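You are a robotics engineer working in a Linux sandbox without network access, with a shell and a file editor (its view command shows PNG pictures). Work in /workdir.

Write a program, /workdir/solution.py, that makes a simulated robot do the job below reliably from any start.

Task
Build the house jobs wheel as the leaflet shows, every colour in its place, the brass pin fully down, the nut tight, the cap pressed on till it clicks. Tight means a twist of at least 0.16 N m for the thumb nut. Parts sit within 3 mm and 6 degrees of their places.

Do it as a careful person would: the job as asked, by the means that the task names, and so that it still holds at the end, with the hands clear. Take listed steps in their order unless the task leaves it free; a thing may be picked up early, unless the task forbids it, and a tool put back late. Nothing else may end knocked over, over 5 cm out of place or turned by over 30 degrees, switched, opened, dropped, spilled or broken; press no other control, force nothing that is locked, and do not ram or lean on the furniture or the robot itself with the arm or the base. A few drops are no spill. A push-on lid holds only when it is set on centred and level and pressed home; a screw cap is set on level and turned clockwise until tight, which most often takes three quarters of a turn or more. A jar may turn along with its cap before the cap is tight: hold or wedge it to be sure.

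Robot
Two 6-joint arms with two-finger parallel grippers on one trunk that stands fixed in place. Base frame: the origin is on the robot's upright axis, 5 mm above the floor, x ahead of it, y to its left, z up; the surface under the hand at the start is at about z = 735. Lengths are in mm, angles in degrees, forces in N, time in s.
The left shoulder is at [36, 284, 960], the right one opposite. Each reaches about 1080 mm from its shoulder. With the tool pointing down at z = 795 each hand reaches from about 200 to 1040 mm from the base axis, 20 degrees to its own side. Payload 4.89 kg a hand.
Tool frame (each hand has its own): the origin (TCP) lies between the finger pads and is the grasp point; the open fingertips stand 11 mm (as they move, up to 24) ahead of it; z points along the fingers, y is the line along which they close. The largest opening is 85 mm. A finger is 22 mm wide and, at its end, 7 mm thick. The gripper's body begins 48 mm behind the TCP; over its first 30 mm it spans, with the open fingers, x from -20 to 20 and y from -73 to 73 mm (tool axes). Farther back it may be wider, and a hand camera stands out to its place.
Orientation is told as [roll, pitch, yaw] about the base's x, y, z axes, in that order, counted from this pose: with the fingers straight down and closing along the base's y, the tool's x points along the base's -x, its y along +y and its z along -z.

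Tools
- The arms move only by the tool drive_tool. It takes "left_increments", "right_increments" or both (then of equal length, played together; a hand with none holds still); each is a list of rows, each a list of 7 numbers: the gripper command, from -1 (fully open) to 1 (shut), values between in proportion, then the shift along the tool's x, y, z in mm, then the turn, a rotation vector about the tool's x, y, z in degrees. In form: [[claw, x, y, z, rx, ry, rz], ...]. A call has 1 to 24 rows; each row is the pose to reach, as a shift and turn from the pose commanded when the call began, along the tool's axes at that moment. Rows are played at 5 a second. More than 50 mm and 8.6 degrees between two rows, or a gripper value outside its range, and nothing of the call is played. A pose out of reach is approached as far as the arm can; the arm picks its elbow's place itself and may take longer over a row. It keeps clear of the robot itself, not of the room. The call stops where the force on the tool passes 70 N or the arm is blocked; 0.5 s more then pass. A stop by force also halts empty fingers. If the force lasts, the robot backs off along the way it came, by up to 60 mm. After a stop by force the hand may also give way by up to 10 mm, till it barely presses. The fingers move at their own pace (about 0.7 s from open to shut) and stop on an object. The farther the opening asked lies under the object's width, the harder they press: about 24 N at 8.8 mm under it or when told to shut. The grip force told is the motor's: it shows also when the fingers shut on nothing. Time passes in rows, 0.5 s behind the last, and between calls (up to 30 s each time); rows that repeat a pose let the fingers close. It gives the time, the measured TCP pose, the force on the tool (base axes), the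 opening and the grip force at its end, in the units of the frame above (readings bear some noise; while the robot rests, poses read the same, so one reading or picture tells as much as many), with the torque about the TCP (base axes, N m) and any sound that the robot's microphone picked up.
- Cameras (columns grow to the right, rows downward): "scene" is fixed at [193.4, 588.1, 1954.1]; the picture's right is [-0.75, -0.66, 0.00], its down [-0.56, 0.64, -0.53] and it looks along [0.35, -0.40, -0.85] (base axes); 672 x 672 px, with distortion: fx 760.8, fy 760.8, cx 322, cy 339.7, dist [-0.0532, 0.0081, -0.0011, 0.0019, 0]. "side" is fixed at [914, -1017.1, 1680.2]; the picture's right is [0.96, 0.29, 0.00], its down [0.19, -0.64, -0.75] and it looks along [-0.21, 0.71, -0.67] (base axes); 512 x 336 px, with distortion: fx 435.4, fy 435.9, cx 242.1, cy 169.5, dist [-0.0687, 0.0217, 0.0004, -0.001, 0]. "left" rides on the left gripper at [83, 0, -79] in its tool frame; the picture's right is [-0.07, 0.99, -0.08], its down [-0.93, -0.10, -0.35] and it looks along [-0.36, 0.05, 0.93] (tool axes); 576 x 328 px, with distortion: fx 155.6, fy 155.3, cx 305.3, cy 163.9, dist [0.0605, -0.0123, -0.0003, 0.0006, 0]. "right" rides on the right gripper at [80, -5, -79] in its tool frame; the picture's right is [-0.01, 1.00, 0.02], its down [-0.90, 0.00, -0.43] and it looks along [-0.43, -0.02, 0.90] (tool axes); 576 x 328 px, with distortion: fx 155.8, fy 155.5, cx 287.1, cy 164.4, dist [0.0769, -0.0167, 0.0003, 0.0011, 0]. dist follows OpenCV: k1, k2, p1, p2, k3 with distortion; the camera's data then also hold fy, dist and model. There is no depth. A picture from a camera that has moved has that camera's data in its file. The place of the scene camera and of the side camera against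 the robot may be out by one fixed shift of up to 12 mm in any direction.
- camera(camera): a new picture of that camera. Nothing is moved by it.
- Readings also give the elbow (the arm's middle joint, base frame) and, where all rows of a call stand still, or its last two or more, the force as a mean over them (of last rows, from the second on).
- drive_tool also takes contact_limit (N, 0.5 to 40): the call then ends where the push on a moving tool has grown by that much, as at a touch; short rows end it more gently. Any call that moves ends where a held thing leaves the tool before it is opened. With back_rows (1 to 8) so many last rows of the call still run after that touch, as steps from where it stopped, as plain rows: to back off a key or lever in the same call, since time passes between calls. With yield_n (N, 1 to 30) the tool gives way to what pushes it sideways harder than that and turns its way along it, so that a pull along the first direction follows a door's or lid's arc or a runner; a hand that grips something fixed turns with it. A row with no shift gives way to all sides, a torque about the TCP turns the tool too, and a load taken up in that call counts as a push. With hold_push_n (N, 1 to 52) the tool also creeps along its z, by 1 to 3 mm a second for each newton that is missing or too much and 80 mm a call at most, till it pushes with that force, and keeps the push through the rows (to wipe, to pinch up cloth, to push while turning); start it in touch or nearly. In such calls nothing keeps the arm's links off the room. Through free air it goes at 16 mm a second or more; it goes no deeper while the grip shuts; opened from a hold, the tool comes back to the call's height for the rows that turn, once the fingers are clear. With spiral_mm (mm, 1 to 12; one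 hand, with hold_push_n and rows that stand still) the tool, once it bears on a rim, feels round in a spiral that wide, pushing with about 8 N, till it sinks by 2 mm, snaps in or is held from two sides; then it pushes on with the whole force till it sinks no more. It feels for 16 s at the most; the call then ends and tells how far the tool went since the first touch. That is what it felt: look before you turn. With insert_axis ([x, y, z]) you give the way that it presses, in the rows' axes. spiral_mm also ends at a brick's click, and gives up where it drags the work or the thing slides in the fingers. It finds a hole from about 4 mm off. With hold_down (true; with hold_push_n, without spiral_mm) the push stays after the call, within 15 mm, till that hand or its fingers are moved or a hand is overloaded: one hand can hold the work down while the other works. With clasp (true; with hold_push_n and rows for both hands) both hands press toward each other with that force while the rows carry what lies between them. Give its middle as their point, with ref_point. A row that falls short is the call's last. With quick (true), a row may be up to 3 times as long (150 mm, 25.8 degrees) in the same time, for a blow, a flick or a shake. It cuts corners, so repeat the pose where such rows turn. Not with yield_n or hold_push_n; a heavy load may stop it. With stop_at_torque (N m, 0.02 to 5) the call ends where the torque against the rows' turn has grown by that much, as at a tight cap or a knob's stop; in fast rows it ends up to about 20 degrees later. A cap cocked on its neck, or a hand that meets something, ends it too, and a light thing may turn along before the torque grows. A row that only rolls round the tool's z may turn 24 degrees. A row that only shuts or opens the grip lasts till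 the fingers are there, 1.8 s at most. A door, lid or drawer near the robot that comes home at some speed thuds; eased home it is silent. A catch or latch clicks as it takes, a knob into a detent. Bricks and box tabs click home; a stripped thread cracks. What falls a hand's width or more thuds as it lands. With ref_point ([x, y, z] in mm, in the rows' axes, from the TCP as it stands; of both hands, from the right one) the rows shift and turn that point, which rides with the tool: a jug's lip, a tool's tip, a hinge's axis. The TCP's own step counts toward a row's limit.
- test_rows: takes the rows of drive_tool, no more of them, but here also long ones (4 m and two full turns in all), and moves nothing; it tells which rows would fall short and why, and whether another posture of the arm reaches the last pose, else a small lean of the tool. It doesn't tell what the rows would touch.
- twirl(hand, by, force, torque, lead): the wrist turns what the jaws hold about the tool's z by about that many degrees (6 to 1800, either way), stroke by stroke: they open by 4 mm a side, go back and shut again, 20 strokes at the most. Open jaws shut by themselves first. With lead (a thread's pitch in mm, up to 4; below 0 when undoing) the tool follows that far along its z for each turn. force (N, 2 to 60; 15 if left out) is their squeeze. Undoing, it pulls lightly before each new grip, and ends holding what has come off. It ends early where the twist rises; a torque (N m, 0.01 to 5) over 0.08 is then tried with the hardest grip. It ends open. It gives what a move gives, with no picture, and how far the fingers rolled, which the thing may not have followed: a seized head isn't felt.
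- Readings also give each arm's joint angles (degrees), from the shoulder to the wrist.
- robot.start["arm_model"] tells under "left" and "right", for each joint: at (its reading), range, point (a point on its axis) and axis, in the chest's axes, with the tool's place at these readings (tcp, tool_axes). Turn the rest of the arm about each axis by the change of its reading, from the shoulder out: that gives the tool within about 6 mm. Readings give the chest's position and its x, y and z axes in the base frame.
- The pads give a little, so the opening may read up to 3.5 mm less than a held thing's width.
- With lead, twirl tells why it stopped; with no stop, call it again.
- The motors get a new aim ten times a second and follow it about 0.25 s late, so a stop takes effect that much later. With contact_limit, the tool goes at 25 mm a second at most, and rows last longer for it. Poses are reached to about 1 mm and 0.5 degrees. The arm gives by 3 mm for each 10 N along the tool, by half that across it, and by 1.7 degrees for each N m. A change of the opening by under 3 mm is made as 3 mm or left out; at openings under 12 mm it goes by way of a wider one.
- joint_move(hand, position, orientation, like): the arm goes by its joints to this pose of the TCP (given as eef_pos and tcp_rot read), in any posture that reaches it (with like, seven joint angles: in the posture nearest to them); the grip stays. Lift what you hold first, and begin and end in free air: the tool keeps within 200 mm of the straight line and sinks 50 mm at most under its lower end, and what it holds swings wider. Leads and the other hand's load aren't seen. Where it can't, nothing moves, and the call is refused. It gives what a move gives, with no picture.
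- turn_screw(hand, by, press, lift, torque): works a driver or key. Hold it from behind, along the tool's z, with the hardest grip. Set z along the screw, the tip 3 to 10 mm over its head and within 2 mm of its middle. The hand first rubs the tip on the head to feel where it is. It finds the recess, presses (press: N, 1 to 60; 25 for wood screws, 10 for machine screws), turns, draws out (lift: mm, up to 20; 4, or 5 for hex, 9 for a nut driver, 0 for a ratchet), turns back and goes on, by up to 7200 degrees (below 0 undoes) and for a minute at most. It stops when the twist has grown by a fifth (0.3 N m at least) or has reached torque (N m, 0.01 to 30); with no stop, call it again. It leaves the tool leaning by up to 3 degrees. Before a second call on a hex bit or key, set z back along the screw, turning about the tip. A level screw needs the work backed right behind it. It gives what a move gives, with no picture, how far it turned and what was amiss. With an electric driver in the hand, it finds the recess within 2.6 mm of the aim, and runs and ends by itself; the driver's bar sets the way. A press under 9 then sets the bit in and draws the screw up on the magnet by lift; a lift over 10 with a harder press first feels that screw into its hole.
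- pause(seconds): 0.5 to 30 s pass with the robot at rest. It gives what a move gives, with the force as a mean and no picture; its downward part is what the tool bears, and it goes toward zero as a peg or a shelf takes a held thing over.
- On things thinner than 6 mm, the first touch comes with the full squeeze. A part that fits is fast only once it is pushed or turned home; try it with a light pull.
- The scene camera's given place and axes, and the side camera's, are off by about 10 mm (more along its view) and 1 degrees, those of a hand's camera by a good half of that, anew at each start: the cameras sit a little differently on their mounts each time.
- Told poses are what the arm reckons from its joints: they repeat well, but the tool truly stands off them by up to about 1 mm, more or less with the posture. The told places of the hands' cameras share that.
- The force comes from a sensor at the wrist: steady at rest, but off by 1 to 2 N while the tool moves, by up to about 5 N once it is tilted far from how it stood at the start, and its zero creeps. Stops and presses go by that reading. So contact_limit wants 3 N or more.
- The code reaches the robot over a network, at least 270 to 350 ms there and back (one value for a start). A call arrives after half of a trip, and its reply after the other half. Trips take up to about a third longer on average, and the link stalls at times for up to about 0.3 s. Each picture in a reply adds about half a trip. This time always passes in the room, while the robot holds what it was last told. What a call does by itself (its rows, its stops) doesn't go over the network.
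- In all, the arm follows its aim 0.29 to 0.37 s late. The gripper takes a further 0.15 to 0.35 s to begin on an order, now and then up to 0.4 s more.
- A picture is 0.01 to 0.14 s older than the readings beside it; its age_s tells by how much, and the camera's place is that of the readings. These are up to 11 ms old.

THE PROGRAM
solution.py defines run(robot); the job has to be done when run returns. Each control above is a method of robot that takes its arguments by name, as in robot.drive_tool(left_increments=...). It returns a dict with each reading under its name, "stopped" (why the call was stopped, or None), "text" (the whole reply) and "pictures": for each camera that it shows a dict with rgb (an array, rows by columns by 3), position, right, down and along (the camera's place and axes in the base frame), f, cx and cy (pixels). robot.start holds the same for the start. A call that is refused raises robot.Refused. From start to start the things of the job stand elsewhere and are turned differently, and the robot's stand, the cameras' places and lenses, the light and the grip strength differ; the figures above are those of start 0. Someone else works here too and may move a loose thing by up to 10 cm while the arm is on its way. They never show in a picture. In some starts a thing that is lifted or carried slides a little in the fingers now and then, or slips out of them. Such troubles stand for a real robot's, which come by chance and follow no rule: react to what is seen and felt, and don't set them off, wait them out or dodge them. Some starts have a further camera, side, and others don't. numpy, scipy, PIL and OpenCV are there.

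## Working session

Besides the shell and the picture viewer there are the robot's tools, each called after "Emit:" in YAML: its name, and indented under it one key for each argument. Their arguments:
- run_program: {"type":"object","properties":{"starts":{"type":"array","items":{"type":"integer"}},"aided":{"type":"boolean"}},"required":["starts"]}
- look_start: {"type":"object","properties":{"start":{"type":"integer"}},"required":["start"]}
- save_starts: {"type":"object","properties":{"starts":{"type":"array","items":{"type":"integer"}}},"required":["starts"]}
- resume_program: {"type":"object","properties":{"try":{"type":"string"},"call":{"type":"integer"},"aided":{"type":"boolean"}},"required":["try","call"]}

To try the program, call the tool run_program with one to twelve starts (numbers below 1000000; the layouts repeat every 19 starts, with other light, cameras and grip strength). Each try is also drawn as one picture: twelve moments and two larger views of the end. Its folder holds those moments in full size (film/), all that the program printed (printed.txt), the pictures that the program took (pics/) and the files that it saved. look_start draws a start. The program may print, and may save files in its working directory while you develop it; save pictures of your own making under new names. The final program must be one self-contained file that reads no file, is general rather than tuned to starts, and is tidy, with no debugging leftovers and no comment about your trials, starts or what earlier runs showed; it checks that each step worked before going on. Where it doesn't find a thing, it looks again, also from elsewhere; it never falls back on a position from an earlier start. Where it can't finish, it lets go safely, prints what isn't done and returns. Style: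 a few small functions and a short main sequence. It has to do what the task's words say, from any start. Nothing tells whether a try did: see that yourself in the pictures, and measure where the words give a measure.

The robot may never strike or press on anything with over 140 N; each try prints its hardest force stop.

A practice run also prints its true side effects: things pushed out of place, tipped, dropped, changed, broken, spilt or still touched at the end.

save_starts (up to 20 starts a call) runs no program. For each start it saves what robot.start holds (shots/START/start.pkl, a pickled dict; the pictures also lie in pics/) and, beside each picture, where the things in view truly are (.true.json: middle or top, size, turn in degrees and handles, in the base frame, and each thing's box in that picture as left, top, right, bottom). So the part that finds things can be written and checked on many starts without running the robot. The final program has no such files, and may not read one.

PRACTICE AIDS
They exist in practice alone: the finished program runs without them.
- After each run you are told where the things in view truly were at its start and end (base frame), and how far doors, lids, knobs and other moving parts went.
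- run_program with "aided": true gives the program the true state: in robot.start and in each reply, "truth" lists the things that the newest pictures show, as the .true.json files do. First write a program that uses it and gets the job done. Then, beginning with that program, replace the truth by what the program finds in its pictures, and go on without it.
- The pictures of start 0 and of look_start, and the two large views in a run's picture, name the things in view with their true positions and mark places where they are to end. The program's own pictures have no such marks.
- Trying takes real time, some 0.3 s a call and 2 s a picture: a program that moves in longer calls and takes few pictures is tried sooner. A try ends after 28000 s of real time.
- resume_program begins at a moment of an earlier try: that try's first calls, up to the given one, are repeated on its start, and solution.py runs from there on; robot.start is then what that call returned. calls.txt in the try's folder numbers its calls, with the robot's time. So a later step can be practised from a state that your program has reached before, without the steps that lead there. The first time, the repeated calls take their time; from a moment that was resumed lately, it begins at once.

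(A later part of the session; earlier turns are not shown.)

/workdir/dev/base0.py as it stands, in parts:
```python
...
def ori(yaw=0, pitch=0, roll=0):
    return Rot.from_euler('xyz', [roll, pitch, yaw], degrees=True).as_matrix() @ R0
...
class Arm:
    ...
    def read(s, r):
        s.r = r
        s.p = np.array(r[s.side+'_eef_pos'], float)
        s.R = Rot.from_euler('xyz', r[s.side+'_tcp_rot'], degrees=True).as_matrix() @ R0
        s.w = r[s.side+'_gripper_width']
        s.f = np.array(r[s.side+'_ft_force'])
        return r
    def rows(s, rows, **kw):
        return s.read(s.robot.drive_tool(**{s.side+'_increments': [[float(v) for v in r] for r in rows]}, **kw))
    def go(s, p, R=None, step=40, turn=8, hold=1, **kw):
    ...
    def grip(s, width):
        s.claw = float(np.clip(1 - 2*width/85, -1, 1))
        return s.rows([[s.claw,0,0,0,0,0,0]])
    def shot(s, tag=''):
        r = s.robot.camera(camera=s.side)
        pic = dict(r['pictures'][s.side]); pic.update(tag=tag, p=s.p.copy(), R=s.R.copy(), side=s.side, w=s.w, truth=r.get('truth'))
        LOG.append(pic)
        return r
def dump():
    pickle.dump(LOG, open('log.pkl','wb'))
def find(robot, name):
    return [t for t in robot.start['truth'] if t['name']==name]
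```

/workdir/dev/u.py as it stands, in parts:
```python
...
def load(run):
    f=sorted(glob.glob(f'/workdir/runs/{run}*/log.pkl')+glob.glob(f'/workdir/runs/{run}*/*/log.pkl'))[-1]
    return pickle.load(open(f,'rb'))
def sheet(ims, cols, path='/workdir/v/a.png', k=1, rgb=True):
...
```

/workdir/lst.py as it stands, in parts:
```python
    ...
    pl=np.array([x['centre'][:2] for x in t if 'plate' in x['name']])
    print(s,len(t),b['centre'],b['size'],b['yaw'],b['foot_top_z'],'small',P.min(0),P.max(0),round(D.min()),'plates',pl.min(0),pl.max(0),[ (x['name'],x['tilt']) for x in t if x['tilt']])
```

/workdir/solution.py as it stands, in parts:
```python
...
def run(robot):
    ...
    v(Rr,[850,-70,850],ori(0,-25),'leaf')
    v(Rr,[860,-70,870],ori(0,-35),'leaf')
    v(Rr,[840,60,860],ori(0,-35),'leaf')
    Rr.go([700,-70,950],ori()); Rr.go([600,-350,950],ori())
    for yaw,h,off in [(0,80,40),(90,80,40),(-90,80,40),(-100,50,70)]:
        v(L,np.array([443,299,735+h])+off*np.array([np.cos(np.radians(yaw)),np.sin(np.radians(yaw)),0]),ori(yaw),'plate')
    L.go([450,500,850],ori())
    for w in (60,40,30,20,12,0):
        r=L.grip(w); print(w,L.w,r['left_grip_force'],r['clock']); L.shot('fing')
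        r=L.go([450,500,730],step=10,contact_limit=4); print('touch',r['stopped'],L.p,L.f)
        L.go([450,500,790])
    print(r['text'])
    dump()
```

View /workdir/v/a.png

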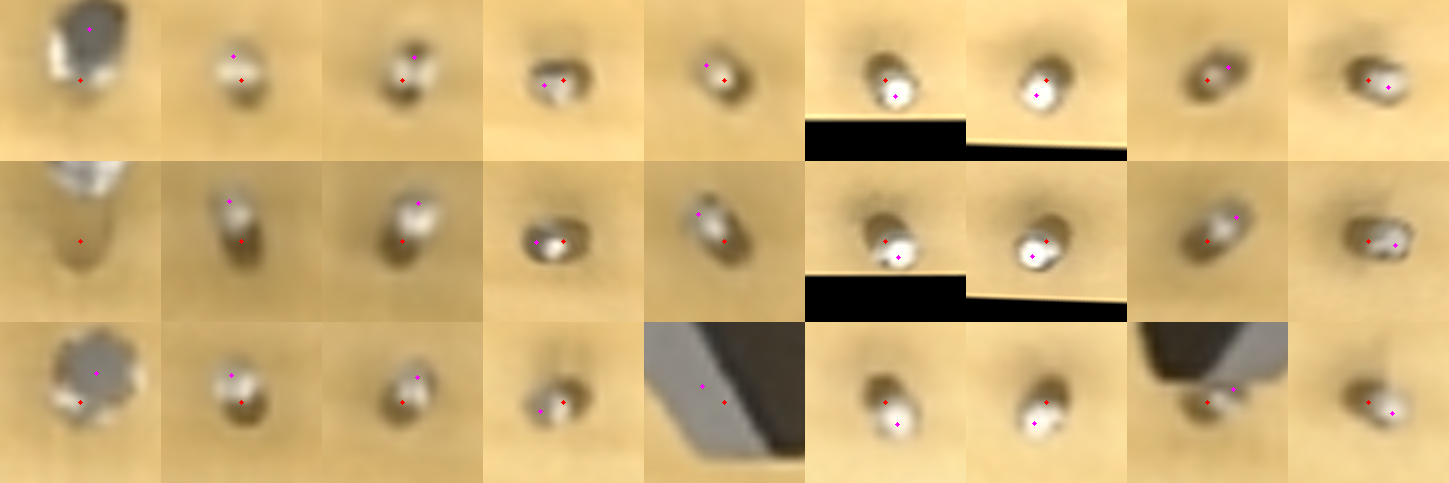

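View /workdir/v/b.png

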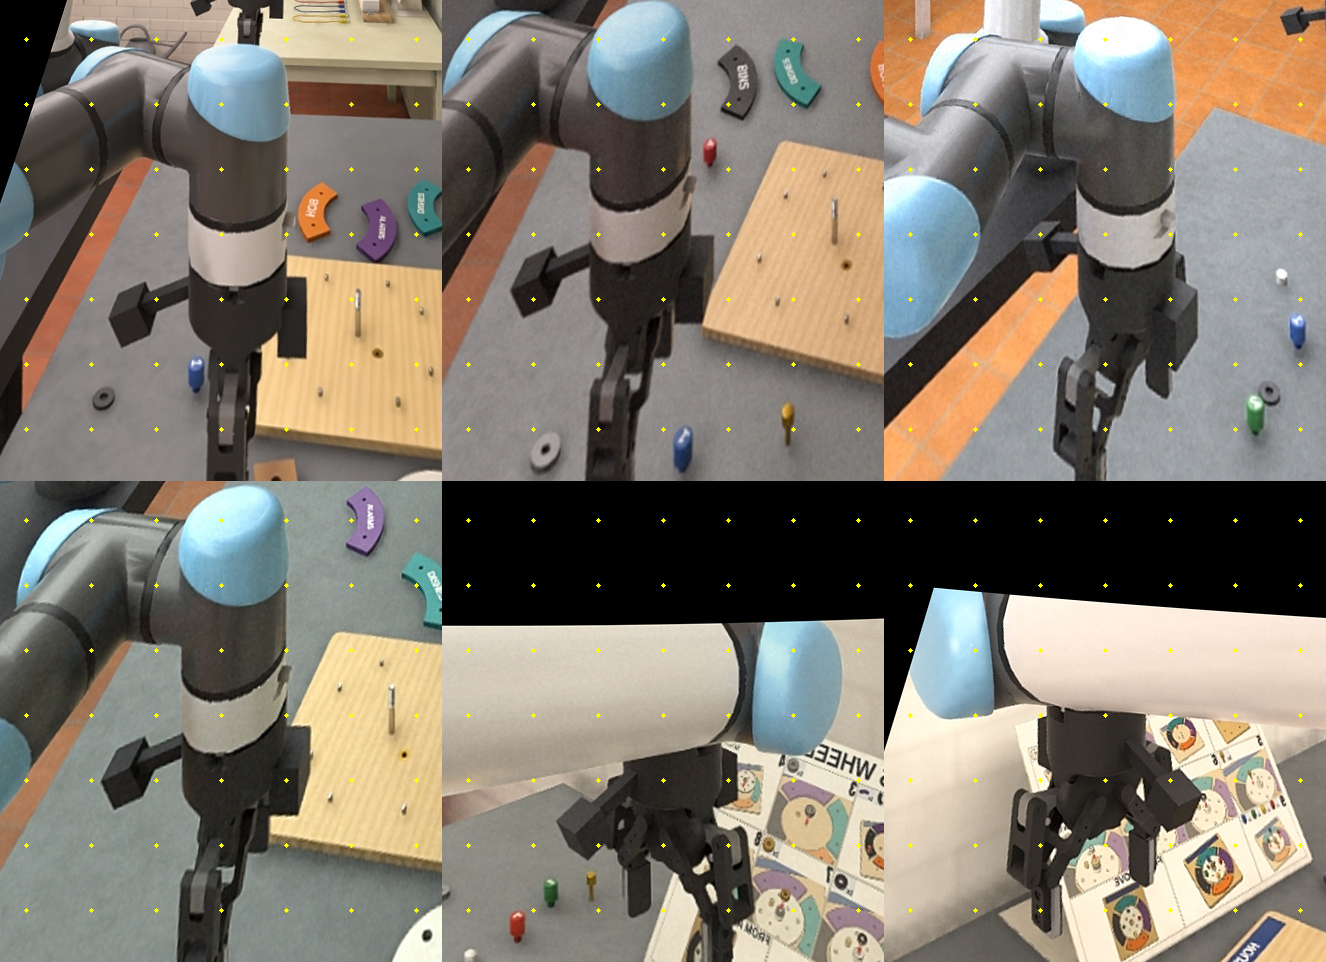

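```bash
cd /workdir; cat > dev/e3.py <<'E'
np.set_printoptions(precision=2,suppress=True,linewidth=150)
K=.9475; TZ=734.9; BZ=749.1; BY=-2.93
def pol(r,a): return r*np.array([np.cos(np.radians(a)),np.sin(np.radians(a)),0])
POST=np.array([677.84,77.19,0])+pol(-15*K,BY)
Z=np.array([0,0,1.])
def tip(w): return np.sqrt(57**2-((w-12)/2)**2)-32.9
def say(t,a,r):
    ex=[l for l in r['text'].split('\n') if not l.startswith(('left','right','chest','clock'))]
    print(t,'t',r['clock'],'p',a.p,'rot',r[a.side+'_tcp_rot'],'F',a.f,'Tq',r[a.side+'_torque'],'w',a.w,r[a.side+'_grip_force'],' | '.join(ex).replace("the force on the tool changed by as much as was asked; the commanded pose now lies on the row's line, as far along as the tool got",'CONTACT'))
def fine(a,p,R,n=2):
    e=[]
    for i in range(n):
        a.go(p,R); e.append(np.r_[a.p-p,Rot.from_matrix(a.R@R.T).as_rotvec(degrees=True)])
    print('   err',*e)
def pick(a,c,yaw,w,h,name):
    R=ori(yaw); c=np.array([c[0],c[1],0.])
    a.claw=1-2*(w+20)/85
    a.go(np.r_[a.p[:2],max(a.p[2],880)]); a.go(c+880*Z,R); a.go(c+810*Z,R); a.shot(name+'_hover')
    fine(a,c+(TZ+h+tip(w))*Z,R)
    say(name+' grip',a,a.grip(0)); a.shot(name+'_grip')
    say('lift',a,a.go(c+880*Z,R,step=25)); a.shot(name+'_lift')
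def put(a,c,yaw,w,h,z_entry,z_seat,name,offs=(),rel=True,force=10):
    R=ori(yaw); dz=h+tip(w)
    a.go(c+880*Z,R); print(name,'entry',z_entry+dz,'seat',z_seat+dz)
    for o in list(offs)+[(0,0)]:
        q=c+np.r_[o,0]
        fine(a,q+(z_entry+dz+5)*Z,R); a.shot(name+'_over')
        r=a.go(q+(max(z_seat-3,z_entry-12 if any(o) else 0)+dz)*Z,R,step=2,contact_limit=4); say('  down %s'%(o,),a,r)
        if r['stopped'] and (a.p[2]>z_seat+dz+2) and rel:
            r=a.rows([[1,0,0,0,0,0,0]]*2,hold_push_n=force,spiral_mm=4); say('  spiral',a,r); print('    rel',a.p-c)
            if not any(o): r=a.go(np.r_[a.p[:2],z_seat+dz-3],step=4,contact_limit=6); say('  on',a,r)
        if any(o): a.go(np.r_[a.p[:2],z_entry+dz+5],step=5)
    a.shot(name+'_in')
    if rel: free(a,w,name)
def free(a,w,name):
    say('  open',a,a.grip(w+10)); a.go(np.r_[a.p[:2],880],step=20); r=a.shot(name+'_done')
    print([ (t['centre'],t['yaw'],t['tilt'],t['foot_top_z']) for t in r['truth'] if name in t['name'] or 'board' in t['name']])
def run(robot):
    t0=time.time()
    L, Rr = Arm(robot,'left'), Arm(robot,'right')
    for name,slot,offs in (('dishes',0,[(1,0),(2,0),(0,3)]),('bins',-90,[]),('hob',180,[]),('alarms',90,[])):
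        t=find(robot,name+' plate')[0]; out=t['yaw']+90
        c=np.array(t['centre'])+pol((102.1-92.9)*K,out)
        best=min((-90,90),key=lambda d:max(abs((out+d+180)%360-180),abs((BY+slot+d+180+20)%360-180)))
        y0=(out+best+180)%360-180; y1=(BY+slot+best+180)%360-180
        L.go(np.r_[L.p[:2],880],ori())
        pick(L,c,y0,45*K,1.5,name); L.go(L.p,ori((y0+y1)/2))
        put(L,POST+pol(102.1*K,BY+slot),y1,45*K,1.5,BZ+7,BZ,name,offs)
    L.go([450,450,950],ori())
    a=Rr; C=lambda n:find(robot,n)[0]['centre']
    pick(a,C('spacer'),0,30*K,1.5,'spacer'); put(a,POST,0,30*K,1.5,BZ+59.6*K,BZ,'spacer',[(1,0),(-1,0),(0,1),(0,-1),(0,2.5)])
    pick(a,(730.93,-203.75),-67.16+90,24*K,9,'wheel'); put(a,POST,BY,24*K,9,BZ+59.6*K,BZ+9*K,'wheel',[(0,2)])
    pick(a,C('stop pin'),0,13*K,23,'pin'); put(a,POST+pol(36*K,BY-45),BY-45,13*K,23,BZ+17*K,BZ-8,'pin',[(1.5,1.5)])
    pick(a,C('washer'),0,26*K,1,'washer'); put(a,POST,BY-45,26*K,1,BZ+59.6*K,BZ+31*K,'washer',[(1.5,1.5)])
    pick(a,C('thumb nut'),0,28*K,4,'nut'); put(a,POST,0,28*K,4,BZ+59.6*K,BZ+36*K,'nut',[],rel=False)
    print('real',time.time()-t0)
    r=a.rows([[1,0,0,0,0,0,0]]*2,hold_push_n=8,spiral_mm=3); say('  spiral',a,r)
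    for i in range(6):
        r=a.read(robot.twirl(hand='right',by=720,force=20,torque=.25,lead=1.25)); say('twirl',a,r); rr=a.shot('twirl')
        print([ t for t in rr['truth'] if 'nut' in t['name']], time.time()-t0)
        if 'twist' in r['text']: break
    free(a,27,'nut')
    dump()
    pick(a,C('end cap'),0,15*K,2,'cap'); put(a,POST,0,15*K,2,BZ+59.6*K,BZ+50*K,'cap',[],rel=False)
    for f in (10,20,30,45):
        r=a.rows([[1,0,0,0,0,0,0]]*8,hold_push_n=f); say('  push',a,r)
        if 'click' in r['text']: break
    free(a,15,'cap')
    for t,slot,offs in zip(find(robot,'room peg'),(0,-90,180,90),([(0,1),(0,2.5)],[],[],[])):
        pick(a,t['centre'],0,20*K,14,'peg'); put(a,POST+pol(56*K,BY+slot),BY+(slot if abs(slot)==90 else 0),20*K,14,BZ+17*K,BZ+5*K,'peg',offs)
    dump(); print('real',time.time()-t0)
E
cat dev/base0.py dev/e3.py > solution.py
```

```text
(no output)
```

Emit:
run_program:
  starts: [0]
  aided: true

```text
start 0: the program ran to its end; ended at 905 s after 378 calls; force stops 0; side effects: none; picture: runs/005_start0/film.png
truly, at the start (base frame, mm): jobs board middle [678.0, 77.0, 770.0], turned -93.0 degrees; dishes plate middle [443.0, 299.0, 739.0], turned -14.0 degrees; bins plate middle [707.0, 303.0, 739.0], turned 90.0 degrees; hob plate middle [606.0, 319.0, 739.0], turned -57.0 degrees; alarms plate middle [846.0, 365.0, 739.0], turned 82.0 degrees; spacer middle [799.0, -405.0, 739.0], turned -133.0 degrees; rota wheel middle [731.0, -204.0, 745.0], turned -67.0 degrees; washer middle [412.0, -228.0, 737.0], turned -10.0 degrees; room peg middle [738.0, -440.0, 751.0], turned 155.0 degrees; room peg middle [808.0, -320.0, 751.0], turned 13.0 degrees; room peg middle [512.0, -233.0, 751.0], turned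 -98.0 degrees; room peg middle [472.0, -53.0, 751.0], turned 7.0 degrees; stop pin middle [751.0, -341.0, 753.0], turned -9.0 degrees; thumb nut middle [570.0, -451.0, 741.0], turned -104.0 degrees; end cap middle [917.0, -342.0, 742.0], turned 11.0 degrees; peg holder middle [602.0, -276.0, 743.0], turned -74.0 degrees
truly, at the end (base frame, mm): jobs board middle [686.0, 79.0, 770.0], turned -93.0 degrees; dishes plate middle [759.0, 75.0, 752.0], turned -93.0 degrees; bins plate middle [667.0, -7.0, 752.0], turned 177.0 degrees; hob plate middle [585.0, 84.0, 752.0], turned 87.0 degrees; alarms plate middle [676.0, 166.0, 752.0], turned -3.0 degrees; spacer middle [672.0, 80.0, 752.0], turned -131.0 degrees; rota wheel middle [672.0, 80.0, 767.0], turned -90.0 degrees; washer middle [672.0, 80.0, 780.0], turned -56.0 degrees; room peg middle [762.0, 94.0, 773.0], turned 65.0 degrees; room peg middle [699.0, 35.0, 774.0], turned -76.0 degrees; room peg middle [610.0, 77.0, 780.0], turned -105.0 degrees; room peg middle [666.0, 129.0, 780.0], turned 100.0 degrees; stop pin middle [695.0, 56.0, 759.0], turned 14.0 degrees; thumb nut middle [672.0, 80.0, 789.0], turned 161.0 degrees; end cap middle [672.0, 80.0, 804.0], turned 21.0 degrees; jobs wheel leaflet middle [970.0, 41.0, 866.0], turned -83.0 degrees
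0.1 -0.5] Tq [0.01, 0.07, 0.03] w 18.7 23.8 
lift t 827.3 p [ 512.1 -232.7  880.8] rot [0.1, 0.1, -0.1] F [ 0.   0.2 -0.4] Tq [0.01, 0.03, 0.02] w 18.7 23.3 
peg entry 803.2014748567456 seat 791.8314748567456
   err [ 0.04 -0.03  0.3   0.12  0.39 -0.47] [-0.06  0.07 -0.2  -0.02 -0.4   0.23]
  down (0, 0) t 836.3 p [611.1  80.9 799.7] rot [0.0, -0.4, -2.7] F [-0.1  0.4  0.5] Tq [-0.02, -0.01, 0.02] w 18.7 23.1 stopped in row 7 (right hand): CONTACT
  spiral t 853.9 p [609.2  79.5 798. ] rot [0.0, -0.1, -3.4] F [ 3.5 -1.4  7.1] Tq [0.02, 0.04, -0.03] w 18.4 24.0 the right tool went since the first touch: [-1.7, -1.2, -1.5]
    rel [ -1.46  -1.13 798.  ]
  on t 855.2 p [608.5  79.6 798.1] rot [0.1, -0.3, -3.4] F [1.6 0.3 2.9] Tq [0.07, 0.1, 0.0] w 18.4 23.6 stopped in row 3 (right hand): CONTACT
  open t 857.2 p [608.6  79.4 797.3] rot [-0.2, 0.1, -3.4] F [0.7 0.2 0.1] Tq [0.0, 0.12, 0.02] w 29.2 0.1 
[([686.0, 79.0, 770.0], -93.0, 0, [735.0, 805.0]), ([762.0, 94.0, 773.0], 65.0, 180, [757.0, 789.0]), ([697.0, 30.0, 774.0], -80.0, 90, [763.0, 784.0]), ([611.0, 79.0, 780.0], -107.0, 0, [764.0, 796.0]), ([472.0, -53.0, 751.0], 7.0, 0, [735.0, 767.0])]
   err [ 0.6  -0.3  -0.09 -0.3  -0.3   0.2 ] [-0.3   0.4   0.01  0.1  -0.   -0.3 ]
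peg grip t 869.8 p [471.7 -52.7 772.8] rot [0.1, 0.0, -0.3] F [ 1.  -0.2 -1.1] Tq [0.07, 0.16, 0.02] w 18.7 23.7 
lift t 872.4 p [471.9 -53.9 879.8] rot [0.2, 0.0, 0.2] F [ 0.2  0.3 -0.5] Tq [-0.03, 0.06, -0.01] w 18.7 24.9 
peg entry 803.2014748567456 seat 791.8314748567456
   err [0.14 0.19 0.3  0.2  0.09 0.03] [ 0.44  0.19 -0.8   0.2   0.09  0.03]
  down (0, 0) t 881.7 p [666.4 130.8 800.8] rot [-0.2, 0.2, 87.1] F [0.4 0.6 1.3] Tq [-0.04, 0.04, 0.03] w 18.7 23.7 stopped in row 7 (right hand): CONTACT
  spiral t 899.2 p [666.2 131.2 798.9] rot [-0.5, -0.2, 87.9] F [0.8 2.3 7. ] Tq [0.02, -0.05, 0.04] w 18.4 23.3 the right tool went since the first touch: [-0.5, 0.4, -1.3]
    rel [ -0.16   0.29 798.9 ]
  on t 900.6 p [665.9 131.  799.3] rot [-0.3, -0.2, 87.6] F [0.1 1.2 1.6] Tq [-0.02, 0.01, 0.0] w 18.4 23.8 stopped in row 3 (right hand): CONTACT
  open t 902.5 p [665.4 130.3 798.2] rot [0.1, 0.2, 87.1] F [ 0.4  0.8 -0.8] Tq [-0.08, 0.07, 0.03] w 29.2 0.1 
[([686.0, 79.0, 770.0], -93.0, 0, [735.0, 805.0]), ([762.0, 94.0, 773.0], 65.0, 180, [757.0, 789.0]), ([699.0, 35.0, 774.0], -76.0, 90, [763.0, 784.0]), ([610.0, 77.0, 780.0], -105.0, 0, [764.0, 796.0]), ([666.0, 129.0, 780.0], 100.0, 0, [764.0, 796.0])]
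real 1318.5601093769073
```

```bash
cd /workdir; grep -v "^lift" runs/005_start0/printed.txt | head -132 | sed 's/ Tq \[[^]]*\]//; s/stopped in row//; s/(left hand)//; s/(right hand)//' | awk '!/^   err/ || NR<30' | cut -c1-260
```

```text
   err [ 0.49  0.34 -0.5   0.02  0.1  -0.  ] [-0.61 -0.46  0.4   0.    0.    0.  ]
dishes grip t 13.7 p [444.5 307.  758.8] rot [0.0, 0.0, -14.0] F [-0.6  0.3  3.9] w 43.2 23.8 
dishes entry 779.6029680294017 seat 772.6029680294017
   err [-0.56  0.23 -0.1   0.2   0.09  0.13] [ 0.54  0.13 -0.3   0.2   0.09  0.13]
  down (1, 0) t 28.4 p [761.1  72.5 779.5] rot [-0.1, 0.2, -93.4] F [0.4 0.1 0.8] w 43.2 23.7  6 : CONTACT
  spiral t 34.0 p [758.8  72.9 771.9] rot [0.3, -0.2, -92.7] F [-0.4  0.3  1.2] w 43.2 23.4 the left tool went since the first touch: [-2.3, 0.4, -7.6] |  2 : it sank and bears again, or is held from two sides; the commanded pose is now the measured one
    rel [ -1.46  -0.07 771.9 ]
   err [ 0.54  0.23  0.1   0.1  -0.    0.23] [-0.46 -0.57  0.2   0.1  -0.01 -0.27]
  down (2, 0) t 40.6 p [761.9  72.7 779.3] rot [0.0, 0.1, -93.2] F [0.6 0.  0.3] w 43.2 24.0  5 : CONTACT
  spiral t 46.0 p [758.4  73.5 771.6] rot [0.3, 0.0, -92.7] F [-0.4  0.4  2. ] w 43.2 23.9 the left tool went since the first touch: [-3.6, 1.0, -7.7] |  2 : it sank and bears again, or is held from two sides; the commanded pose is now the measured one
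    rel [ -1.86   0.53 771.6 ]
   err [-0.16  0.23 -0.3  -0.02 -0.3  -0.17] [ 0.34  0.03 -0.1   0.02  0.4   0.33]
  down (0, 3) t 52.8 p [760.6  76.  779.1] rot [-0.4, 0.0, -92.6] F [ 0.6 -0.1  0.6] w 43.2 23.0  6 : CONTACT
  spiral t 57.3 p [758.6  74.4 771.1] rot [0.2, -0.1, -92.7] F [ 0.  -0.7  1.5] w 43.2 22.9 the left tool went since the first touch: [-2.2, -1.3, -7.7] |  2 : it sank and bears again, or is held from two sides; the commanded pose is now the measured one
    rel [ -1.66   1.43 771.1 ]
   err [-0.16 -0.17  0.3  -0.11 -0.19  0.23] [ 0.74  0.53 -0.9   0.3   0.08 -0.27]
  down (0, 0) t 64.1 p [759.8  72.9 778. ] rot [-0.2, 0.3, -93.1] F [-0.4  0.6  0.5] w 43.2 23.9  6 : CONTACT
  spiral t 67.1 p [759.3  73.8 770.7] rot [0.3, -1.2, -92.7] F [0.5 0.6 2.2] w 43.2 23.8 the left tool went since the first touch: [-0.4, 0.6, -6.1] |  2 : it sank and bears again, or is held from two sides; the commanded pose is now the measured one
    rel [ -0.96   0.83 770.7 ]
  on t 68.4 p [759.2  73.8 770.7] rot [0.3, -1.2, -92.7] F [-0.4  1.2  4.7] w 43.2 23.9 
  open t 70.4 p [759.   73.8 769.8] rot [0.3, -1.2, -92.8] F [0.4 0.1 0.5] w 52.4 0.2 
[([678.0, 78.0, 770.0], -93.0, 0, [735.0, 805.0]), ([750.0, 73.0, 752.0], -93.0, 0, [748.0, 757.0])]
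   err [-0.18  0.5   0.3   0.1  -0.5   0.1 ] [ 0.82 -0.5  -0.8   0.1   0.2   0.1 ]
bins grip t 89.2 p [699.1 302.5 757.7] rot [-0.2, 0.1, -90.1] F [-0.4  0.   0.6] w 43.2 24.2 
bins entry 779.6029680294017 seat 772.6029680294017
   err [ 0.3   0.2  -0.   -0.2   0.01  0.23] [ 0.3   0.1  -0.4  -0.2   0.01 -0.27]
  down (0, 0) t 103.0 p [658.6 -18.1 777.5] rot [-0.2, 0.0, -3.2] F [-0.5  0.5  0.8] w 43.2 23.6  6 : CONTACT
  spiral t 106.1 p [658.7 -17.8 770.7] rot [-0.1, 0.6, -2.7] F [ 0.  -0.4  0.9] w 43.2 24.0 the left tool went since the first touch: [0.4, 0.3, -5.9] |  2 : it sank and bears again, or is held from two sides; the commanded pose is now the measured one
    rel [ -0.    0.9 770.7]
  on t 107.4 p [658.8 -17.8 770.7] rot [-0.1, 0.6, -2.6] F [-0.4 -0.4  4.7] w 43.2 23.2 
  open t 109.4 p [658.6 -17.9 769.6] rot [-0.1, 0.5, -2.6] F [0.1 0.1 0.7] w 52.4 0.0 
[([678.0, 78.0, 770.0], -93.0, 0, [735.0, 805.0]), ([659.0, -9.0, 752.0], 177.0, 0, [748.0, 757.0])]
hob grip t 125.4 p [613.5 323.5 758.3] rot [0.0, 0.0, -57.4] F [0.4 0.2 0.4] w 43.2 24.1 
hob entry 779.6029680294017 seat 772.6029680294017
  down (0, 0) t 140.6 p [567.8  83.3 771.6] rot [-0.2, -0.2, 87.2] F [0.6 0.3 0.8] w 43.2 23.4  9 : CONTACT
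  open t 142.6 p [567.8  83.3 771.7] rot [-0.3, -0.2, 87.2] F [ 0.4 -0.2  0.7] w 52.4 0.0 
[([678.0, 78.0, 770.0], -93.0, 0, [735.0, 805.0]), ([576.0, 82.0, 752.0], 88.0, 0, [748.0, 757.0])]
alarms grip t 160.7 p [837.6 366.4 758. ] rot [0.5, 0.0, 82.0] F [0.2 0.5 0.6] w 43.2 23.0 
alarms entry 779.6029680294017 seat 772.6029680294017
  down (0, 0) t 175.2 p [668.1 174.1 771.6] rot [0.3, -0.1, -3.1] F [ 0.2 -0.2  0.8] w 43.2 23.2  9 : CONTACT
  open t 177.2 p [668.1 174.1 771.6] rot [0.3, -0.1, -3.1] F [ 0.3 -0.5  0.8] w 53.3 0.1 
[([678.0, 77.0, 770.0], -93.0, 0, [735.0, 805.0]), ([668.0, 164.0, 752.0], -3.0, 0, [748.0, 757.0])]
spacer grip t 193.3 p [ 799.1 -404.9  760.8] rot [0.0, -0.2, -0.1] F [-0.3  0.  -0.3] w 28.4 23.9 
spacer entry 830.5762731909881 seat 774.1052731909881
  down (1, 0) t 206.2 p [663.9  77.6 818.7] rot [0.0, -0.3, -0.1] F [-1.1 -0.1  0.3] w 28.4 23.8 
  down (-1, 0) t 214.2 p [662.6  77.9 818.2] rot [-0.3, 0.1, -0.1] F [ 0.  -0.2 -0.5] w 28.4 24.1 
  down (0, 1) t 222.2 p [663.8  78.8 818.8] rot [-0.2, -0.1, -0.1] F [-1.  -2.1  0.3] w 28.4 23.5 
  down (0, -1) t 230.1 p [663.5  77.  818.7] rot [-0.1, 0.3, 0.3] F [ 0.2  0.1 -0.2] w 28.4 23.9 
  down (0, 2.5) t 236.9 p [664.   80.5 831.1] rot [0.2, 0.0, -0.2] F [ 0.1 -0.1  0.1] w 28.4 24.4  5 : CONTACT
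  spiral t 243.5 p [663.3  78.5 773.8] rot [0.0, -0.1, -0.2] F [0.  0.4 1.5] w 28.4 23.9 the right tool went since the first touch: [-0.8, -1.9, -57.6] |  2 : it sank and bears again, or is held from two sides; the commanded pose is now the measured one
    rel [ -0.35   0.58 773.8 ]
  down (0, 0) t 259.0 p [663.3  78.1 773.6] rot [0.0, -0.1, 0.2] F [0.  0.1 0.7] w 28.4 24.0  10 : CONTACT
  open t 261.0 p [663.3  78.1 773.6] rot [0.0, -0.1, 0.2] F [0.  0.1 0.4] w 38.3 0.0 
[([678.0, 77.0, 770.0], -93.0, 0, [735.0, 805.0]), ([663.0, 78.0, 752.0], -133.0, 0, [748.0, 757.0])]
wheel grip t 274.8 p [ 731.  -203.6  767.8] rot [0.0, 0.3, 22.9] F [ 0.1 -0.4 -0.4] w 24.5 23.7 
wheel entry 838.417480948161 seat 790.473980948161
  down (0, 2) t 285.6 p [663.5  79.8 838.3] rot [0.3, 0.2, -2.9] F [ 0.7  0.8 -0.1] w 24.5 23.8  5 : CONTACT
  spiral t 291.9 p [664.   78.2 787.6] rot [0.0, 0.1, -3.0] F [ 0.4 -0.4  0.4] w 24.5 24.4 the right tool went since the first touch: [0.5, -1.3, -50.5] |  2 : it sank and bears again, or is held from two sides; the commanded pose is now the measured one
    rel [  0.35   0.28 787.6 ]
  down (0, 0) t 302.8 p [663.5  77.3 813.9] rot [0.0, 0.0, -3.0] F [0.3 0.2 0.2] w 24.5 23.8  17 : CONTACT
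  spiral t 307.2 p [663.8  77.6 787.8] rot [0.0, 0.0, -3.0] F [ 0.  -0.6  0.7] w 24.5 23.8 the right tool went since the first touch: [0.4, 0.3, -26.1] |  2 : it sank and bears again, or is held from two sides; the commanded pose is now the measured one
    rel [  0.15  -0.32 787.8 ]
  on t 308.5 p [663.9  77.7 787.8] rot [0.0, 0.0, -3.0] F [ 0.1 -0.6  0.2] w 24.5 23.5 
  open t 310.5 p [663.9  77.7 787.8] rot [0.0, 0.0, -3.0] F [ 0.2 -0.2  0. ] w 32.8 0.0 
[([678.0, 77.0, 770.0], -93.0, 0, [735.0, 805.0]), ([664.0, 78.0, 767.0], -93.0, 0, [757.0, 777.0]), ([970.0, 41.0, 866.0], -83.0, 0, [735.0, 998.0])]
pin grip t 324.0 p [ 751.1 -340.8  782.2] rot [-0.3, 0.3, -0.4] F [-0.3  0.7 -0.2] w 12.8 23.6 
pin entry 812.3072789332335 seat 788.1997789332336
  down (1.5, 1.5) t 336.2 p [688.  54. 800.] rot [0.2, 0.0, -47.8] F [-0.5  0.1  0.2] w 12.8 23.6 
  down (0, 0) t 344.9 p [686.4  53.  794.2] rot [0.3, 0.0, -47.8] F [ 0.2  0.3 -0.5] w 12.8 24.5  14 : CONTACT
  spiral t 352.1 p [685.5  49.8 787.4] rot [1.0, 0.3, -47.6] F [ 0.  -0.3  0.9] w 12.4 24.1 the right tool went since the first touch: [-1.2, -3.1, 0.1] |  2 : it sank and bears again, or is held from two sides; the commanded pose is now the measured one
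    rel [ -1.   -2.8 787.4]
  on t 353.4 p [685.7  50.2 787.2] rot [1.1, 0.4, -47.6] F [-0.1 -0.7  3.9] w 12.4 23.6 
  open t 356.0 p [685.7  50.2 787.5] rot [1.1, 0.3, -47.6] F [ 0.5 -0.2  0.2] w 22.3 0.0 
[([677.0, 77.0, 770.0], -93.0, 0, [735.0, 805.0]), ([686.0, 52.0, 758.0], -62.0, 0, [740.0, 776.0])]
washer grip t 369.6 p [ 411.6 -227.3  759.8] rot [0.0, 0.1, 0.1] F [-0.6 -0.5 -0.6] w 23.9 24.0 
washer entry 830.3198234101116 seat 803.2213234101115
  down (1.5, 1.5) t 381.1 p [665.4  79.4 830.2] rot [0.2, -0.1, -48.2] F [-0.3  0.2 -0.1] w 23.9 23.3  6 : CONTACT
  spiral t 387.1 p [663.4  77.7 802. ] rot [-0.2, -0.2, -48.2] F [-0.5  0.3  0.6] w 23.9 23.7 the right tool went since the first touch: [-2.2, -1.6, -28.1] |  2 : it sank and bears again, or is held from two sides; the commanded pose is now the measured one
    rel [ -0.25  -0.22 802.  ]
  down (0, 0) t 397.4 p [663.4  77.7 801.9] rot [0.3, -0.2, -47.7] F [ 0.3  0.2 -0.1] w 23.9 23.5  19 : CONTACT
  open t 399.4 p [663.4  77.7 801.9] rot [0.3, -0.2, -47.7] F [ 0.8  0.1 -0.5] w 35.3 0.0 
[([677.0, 77.0, 770.0], -93.0, 0, [735.0, 805.0]), ([664.0, 78.0, 780.0], -59.0, 0, [777.0, 782.0])]
nut grip t 413.9 p [ 570.1 -451.6  762.8] rot [0.0, 0.1, 0.0] F [ 0.1  0.2 -0.7] w 25.6 23.6 
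nut entry 833.206119837142 seat 810.845119837142
  down (0, 0) t 427.4 p [663.6  77.8 818.9] rot [-0.3, 0.1, 0.0] F [0.  0.4 0.4] w 24.5 23.6  12 : CONTACT
real 439.1790237426758
  spiral t 434.3 p [663.5  77.8 818.5] rot [0.6, -0.3, -0.3] F [0.1 0.9 0.1] w 24.5 23.6 the right tool went since the first touch: [-0.1, 0.0, -0.4] |  2 : it sank and bears again, or is held from two sides; the commanded pose is now the measured one
twirl t 487.1 p [662.5  77.9 816.6] rot [1.4, -0.3, -0.5] F [ 0.4  0.5 -0.7] w 38.0 0.0 fingers rolled: 720.0 | strokes: 6
[{'name': 'thumb nut', 'centre': [663.0, 78.0, 796.0], 'size': [27.0, 27.0, 13.0], 'yaw': -113.0, 'tilt': 0, 'foot_top_z': [789.0, 802.0]}] 548.1212177276611
twirl t 541.3 p [660.8  77.  814.2] rot [1.7, -0.4, -0.4] F [ 0.1  0.6 -0.7] w 38.0 0.1 fingers rolled: 720.0 | strokes: 6
[{'name': 'thumb nut', 'centre': [663.0, 78.0, 793.0], 'size': [27.0, 27.0, 13.0], 'yaw': -113.0, 'tilt': 0, 'foot_top_z': [787.0, 800.0]}] 632.7874889373779
twirl t 594.9 p [661.4  77.5 812.1] rot [2.6, -0.7, 0.1] F [ 0.8  0.  -0.2] w 38.0 0.0 fingers rolled: 720.0 | strokes: 6
[{'name': 'thumb nut', 'centre': [662.0, 79.0, 791.0], 'size': [27.0, 27.0, 13.0], 'yaw': -112.0, 'tilt': 0, 'foot_top_z': [784.0, 797.0]}] 718.6114974021912
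twirl t 635.0 p [661.2  77.8 810.9] rot [2.5, 1.1, -40.6] F [0.7 0.4 0. ] w 38.0 0.1 fingers rolled: 438.0 | strokes: 5 | stopped: the twist at the wrist rose to the torque asked for
[{'name': 'thumb nut', 'centre': [662.0, 79.0, 789.0], 'size': [27.0, 27.0, 13.0], 'yaw': 161.0, 'tilt': 0, 'foot_top_z': [783.0, 796.0]}] 783.2434391975403
  open t 636.6 p [661.1  77.7 810.9] rot [2.5, 1.1, -40.6] F [ 0.7  0.2 -0.1] w 38.0 0.0 
[([676.0, 78.0, 770.0], -93.0, 0, [735.0, 805.0]), ([662.0, 79.0, 789.0], 161.0, 0, [783.0, 796.0])]
cap grip t 651.2 p [ 917.2 -342.   761.9] rot [-0.1, 0.1, -0.3] F [-0.1  0.  -0.5] w 14.0 23.7 
cap entry 831.6602639971557 seat 822.5642639971556
  down (0, 0) t 663.1 p [663.3  78.5 831.4] rot [0.3, 0.1, 0.3] F [-0.3 -0.3 -0.1] w 14.0 23.8  5 : CONTACT
  push t 666.1 p [663.   78.5 825.3] rot [0.4, 0.0, 0.3] F [-3.7 -0.1 11.1] w 14.0 23.6 
  push t 668.6 p [663.4  78.3 821. ] rot [0.4, -0.1, 0.3] F [-3.3 -2.4 17.5] w 13.7 23.9 heard: snap
  push t 671.2 p [663.7  78.3 819.7] rot [0.1, -0.1, 0.4] F [-6.7 -3.8 31.1] w 13.7 23.4 
  push t 673.7 p [663.8  78.3 819.7] rot [0.1, -0.1, 0.3] F [-10.   -6.   44.8] w 13.7 23.8 
  open t 676.1 p [663.8  78.4 819.7] rot [-0.1, 0.0, 0.3] F [ 0.3  0.7 -0.1] w 24.8 0.0 
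[([676.0, 78.0, 770.0], -93.0, 0, [735.0, 805.0]), ([662.0, 79.0, 804.0], 21.0, 0, [797.0, 811.0])]
peg grip t 689.9 p [ 738.2 -440.4  772.8] rot [-0.1, 0.0, -0.2] F [-0.2  0.8 -0.1] w 18.7 23.7 
```

```bash
cd /workdir; grep -v "^lift" runs/005_start0/printed.txt | tail -n +133 | sed 's/ Tq \[[^]]*\]//; s/stopped in row//; s/(left hand)//; s/(right hand)//' | grep -v "^   err" | head -24| cut -c1-280; cd dev; python3 -c "
from u import *
L=load('005')
print(len(L))
T=['dishes_lift','bins_over','spacer_lift','wheel_over','pin_lift','pin_over','washer_lift','nut_lift','nut_in','cap_lift','cap_over','cap_done','peg_lift','peg_over','peg_in','peg_done']
ims=[]
for t in T:
    p=[p for p in L if p['tag']==t][0]; im=cv2.resize(p['rgb'][90:270,190:400],None,fx=2,fy=2,interpolation=cv2.INTER_CUBIC); cv2.putText(im,t,(3,14),0,.5,(255,0,0),1); ims.append(im)
sheet(ims,4)
"
```

```text
peg entry 803.2014748567456 seat 791.8314748567456
  down (0, 1) t 702.2 p [716.5  76.1 800.3] rot [0.0, 0.3, -2.7] F [0.  0.7 1.1] w 18.7 23.5  7 : CONTACT
  spiral t 710.9 p [713.5  78.9 792.4] rot [-0.2, 0.4, -2.8] F [ 0.1 -0.4  2. ] w 18.7 23.5 the right tool went since the first touch: [-3.2, 2.4, -7.3] |  2 : it sank and bears again, or is held from two sides; the commanded pose is now the measured one
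    rel [ -3.14   3.7  792.4 ]
  down (0, 2.5) t 718.4 p [717.8  77.8 800.5] rot [0.0, -0.4, -2.8] F [ 0.8 -0.2 -4.8] w 18.7 24.3  8 : CONTACT
  spiral t 735.9 p [721.3  79.  795.6] rot [-0.3, 0.2, -1.8] F [-7.1  1.4  2.1] w 18.4 23.7 the right tool went since the first touch: [3.9, 1.2, -4.1]
    rel [  4.66   3.8  795.6 ]
  down (0, 0) t 742.8 p [716.3  75.6 800.7] rot [-0.1, -0.1, -2.8] F [0.8 0.5 0.7] w 18.4 23.0  6 : CONTACT
  spiral t 760.3 p [716.   75.9 799.5] rot [0.3, 0.2, -3.8] F [-1.2 -1.1  7.7] w 18.4 23.9 the right tool went since the first touch: [-0.1, 0.1, -0.6]
    rel [ -0.64   0.7  799.5 ]
  on t 761.7 p [716.4  76.9 799.8] rot [0.3, 0.2, -3.3] F [ 1.3 -0.4  1.7] w 18.4 23.9  3 : CONTACT
  open t 763.7 p [716.3  76.6 798.8] rot [0.3, 0.2, -3.3] F [ 0.  -0.2 -0.3] w 29.2 0.1 
[([686.0, 79.0, 770.0], -93.0, 0, [735.0, 805.0]), ([762.0, 94.0, 773.0], 65.0, 180, [757.0, 789.0]), ([808.0, -320.0, 751.0], 13.0, 0, [735.0, 767.0]), ([512.0, -233.0, 751.0], -98.0, 0, [735.0, 767.0]), ([472.0, -53.0, 751.0], 7.0, 0, [735.0, 767.0])]
peg grip t 777.5 p [ 808.2 -319.8  772.9] rot [0.2, 0.0, -0.2] F [ 0.   0.3 -0.7] w 18.4 23.7 
peg entry 803.2014748567456 seat 791.8314748567456
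  down (0, 0) t 789.7 p [661.   25.1 800.4] rot [-0.2, 0.0, -92.8] F [0.2 0.  0.8] w 18.4 23.4  7 : CONTACT
  spiral t 807.2 p [661.2  25.4 798.6] rot [0.3, 0.2, -92.1] F [-0.2  1.   7.1] w 18.4 23.6 the right tool went since the first touch: [-0.2, 0.2, -0.9]
    rel [  0.27   0.47 798.6 ]
  on t 808.6 p [660.9  25.3 799.1] rot [0.3, 0.3, -92.4] F [0.8 2.2 2.4] w 18.4 24.2  3 : CONTACT
  open t 810.6 p [660.1  24.8 798.2] rot [0.2, 0.2, -92.9] F [0.6 1.2 0. ] w 29.2 0.0 
[([686.0, 79.0, 770.0], -93.0, 0, [735.0, 805.0]), ([762.0, 94.0, 773.0], 65.0, 180, [757.0, 789.0]), ([661.0, 27.0, 780.0], -78.0, 0, [764.0, 796.0]), ([512.0, -233.0, 751.0], -98.0, 0, [735.0, 767.0]), ([472.0, -53.0, 751.0], 7.0, 0, [735.0, 767.0])]
peg grip t 824.8 p [ 511.7 -233.1  772.6] rot [0.0, -0.1, 0.4] F [ 0.2  0.1 -0.5] w 18.7 23.8 
peg entry 803.2014748567456 seat 791.8314748567456
  down (0, 0) t 836.3 p [611.1  80.9 799.7] rot [0.0, -0.4, -2.7] F [-0.1  0.4  0.5] w 18.7 23.1  7 : CONTACT
101
```

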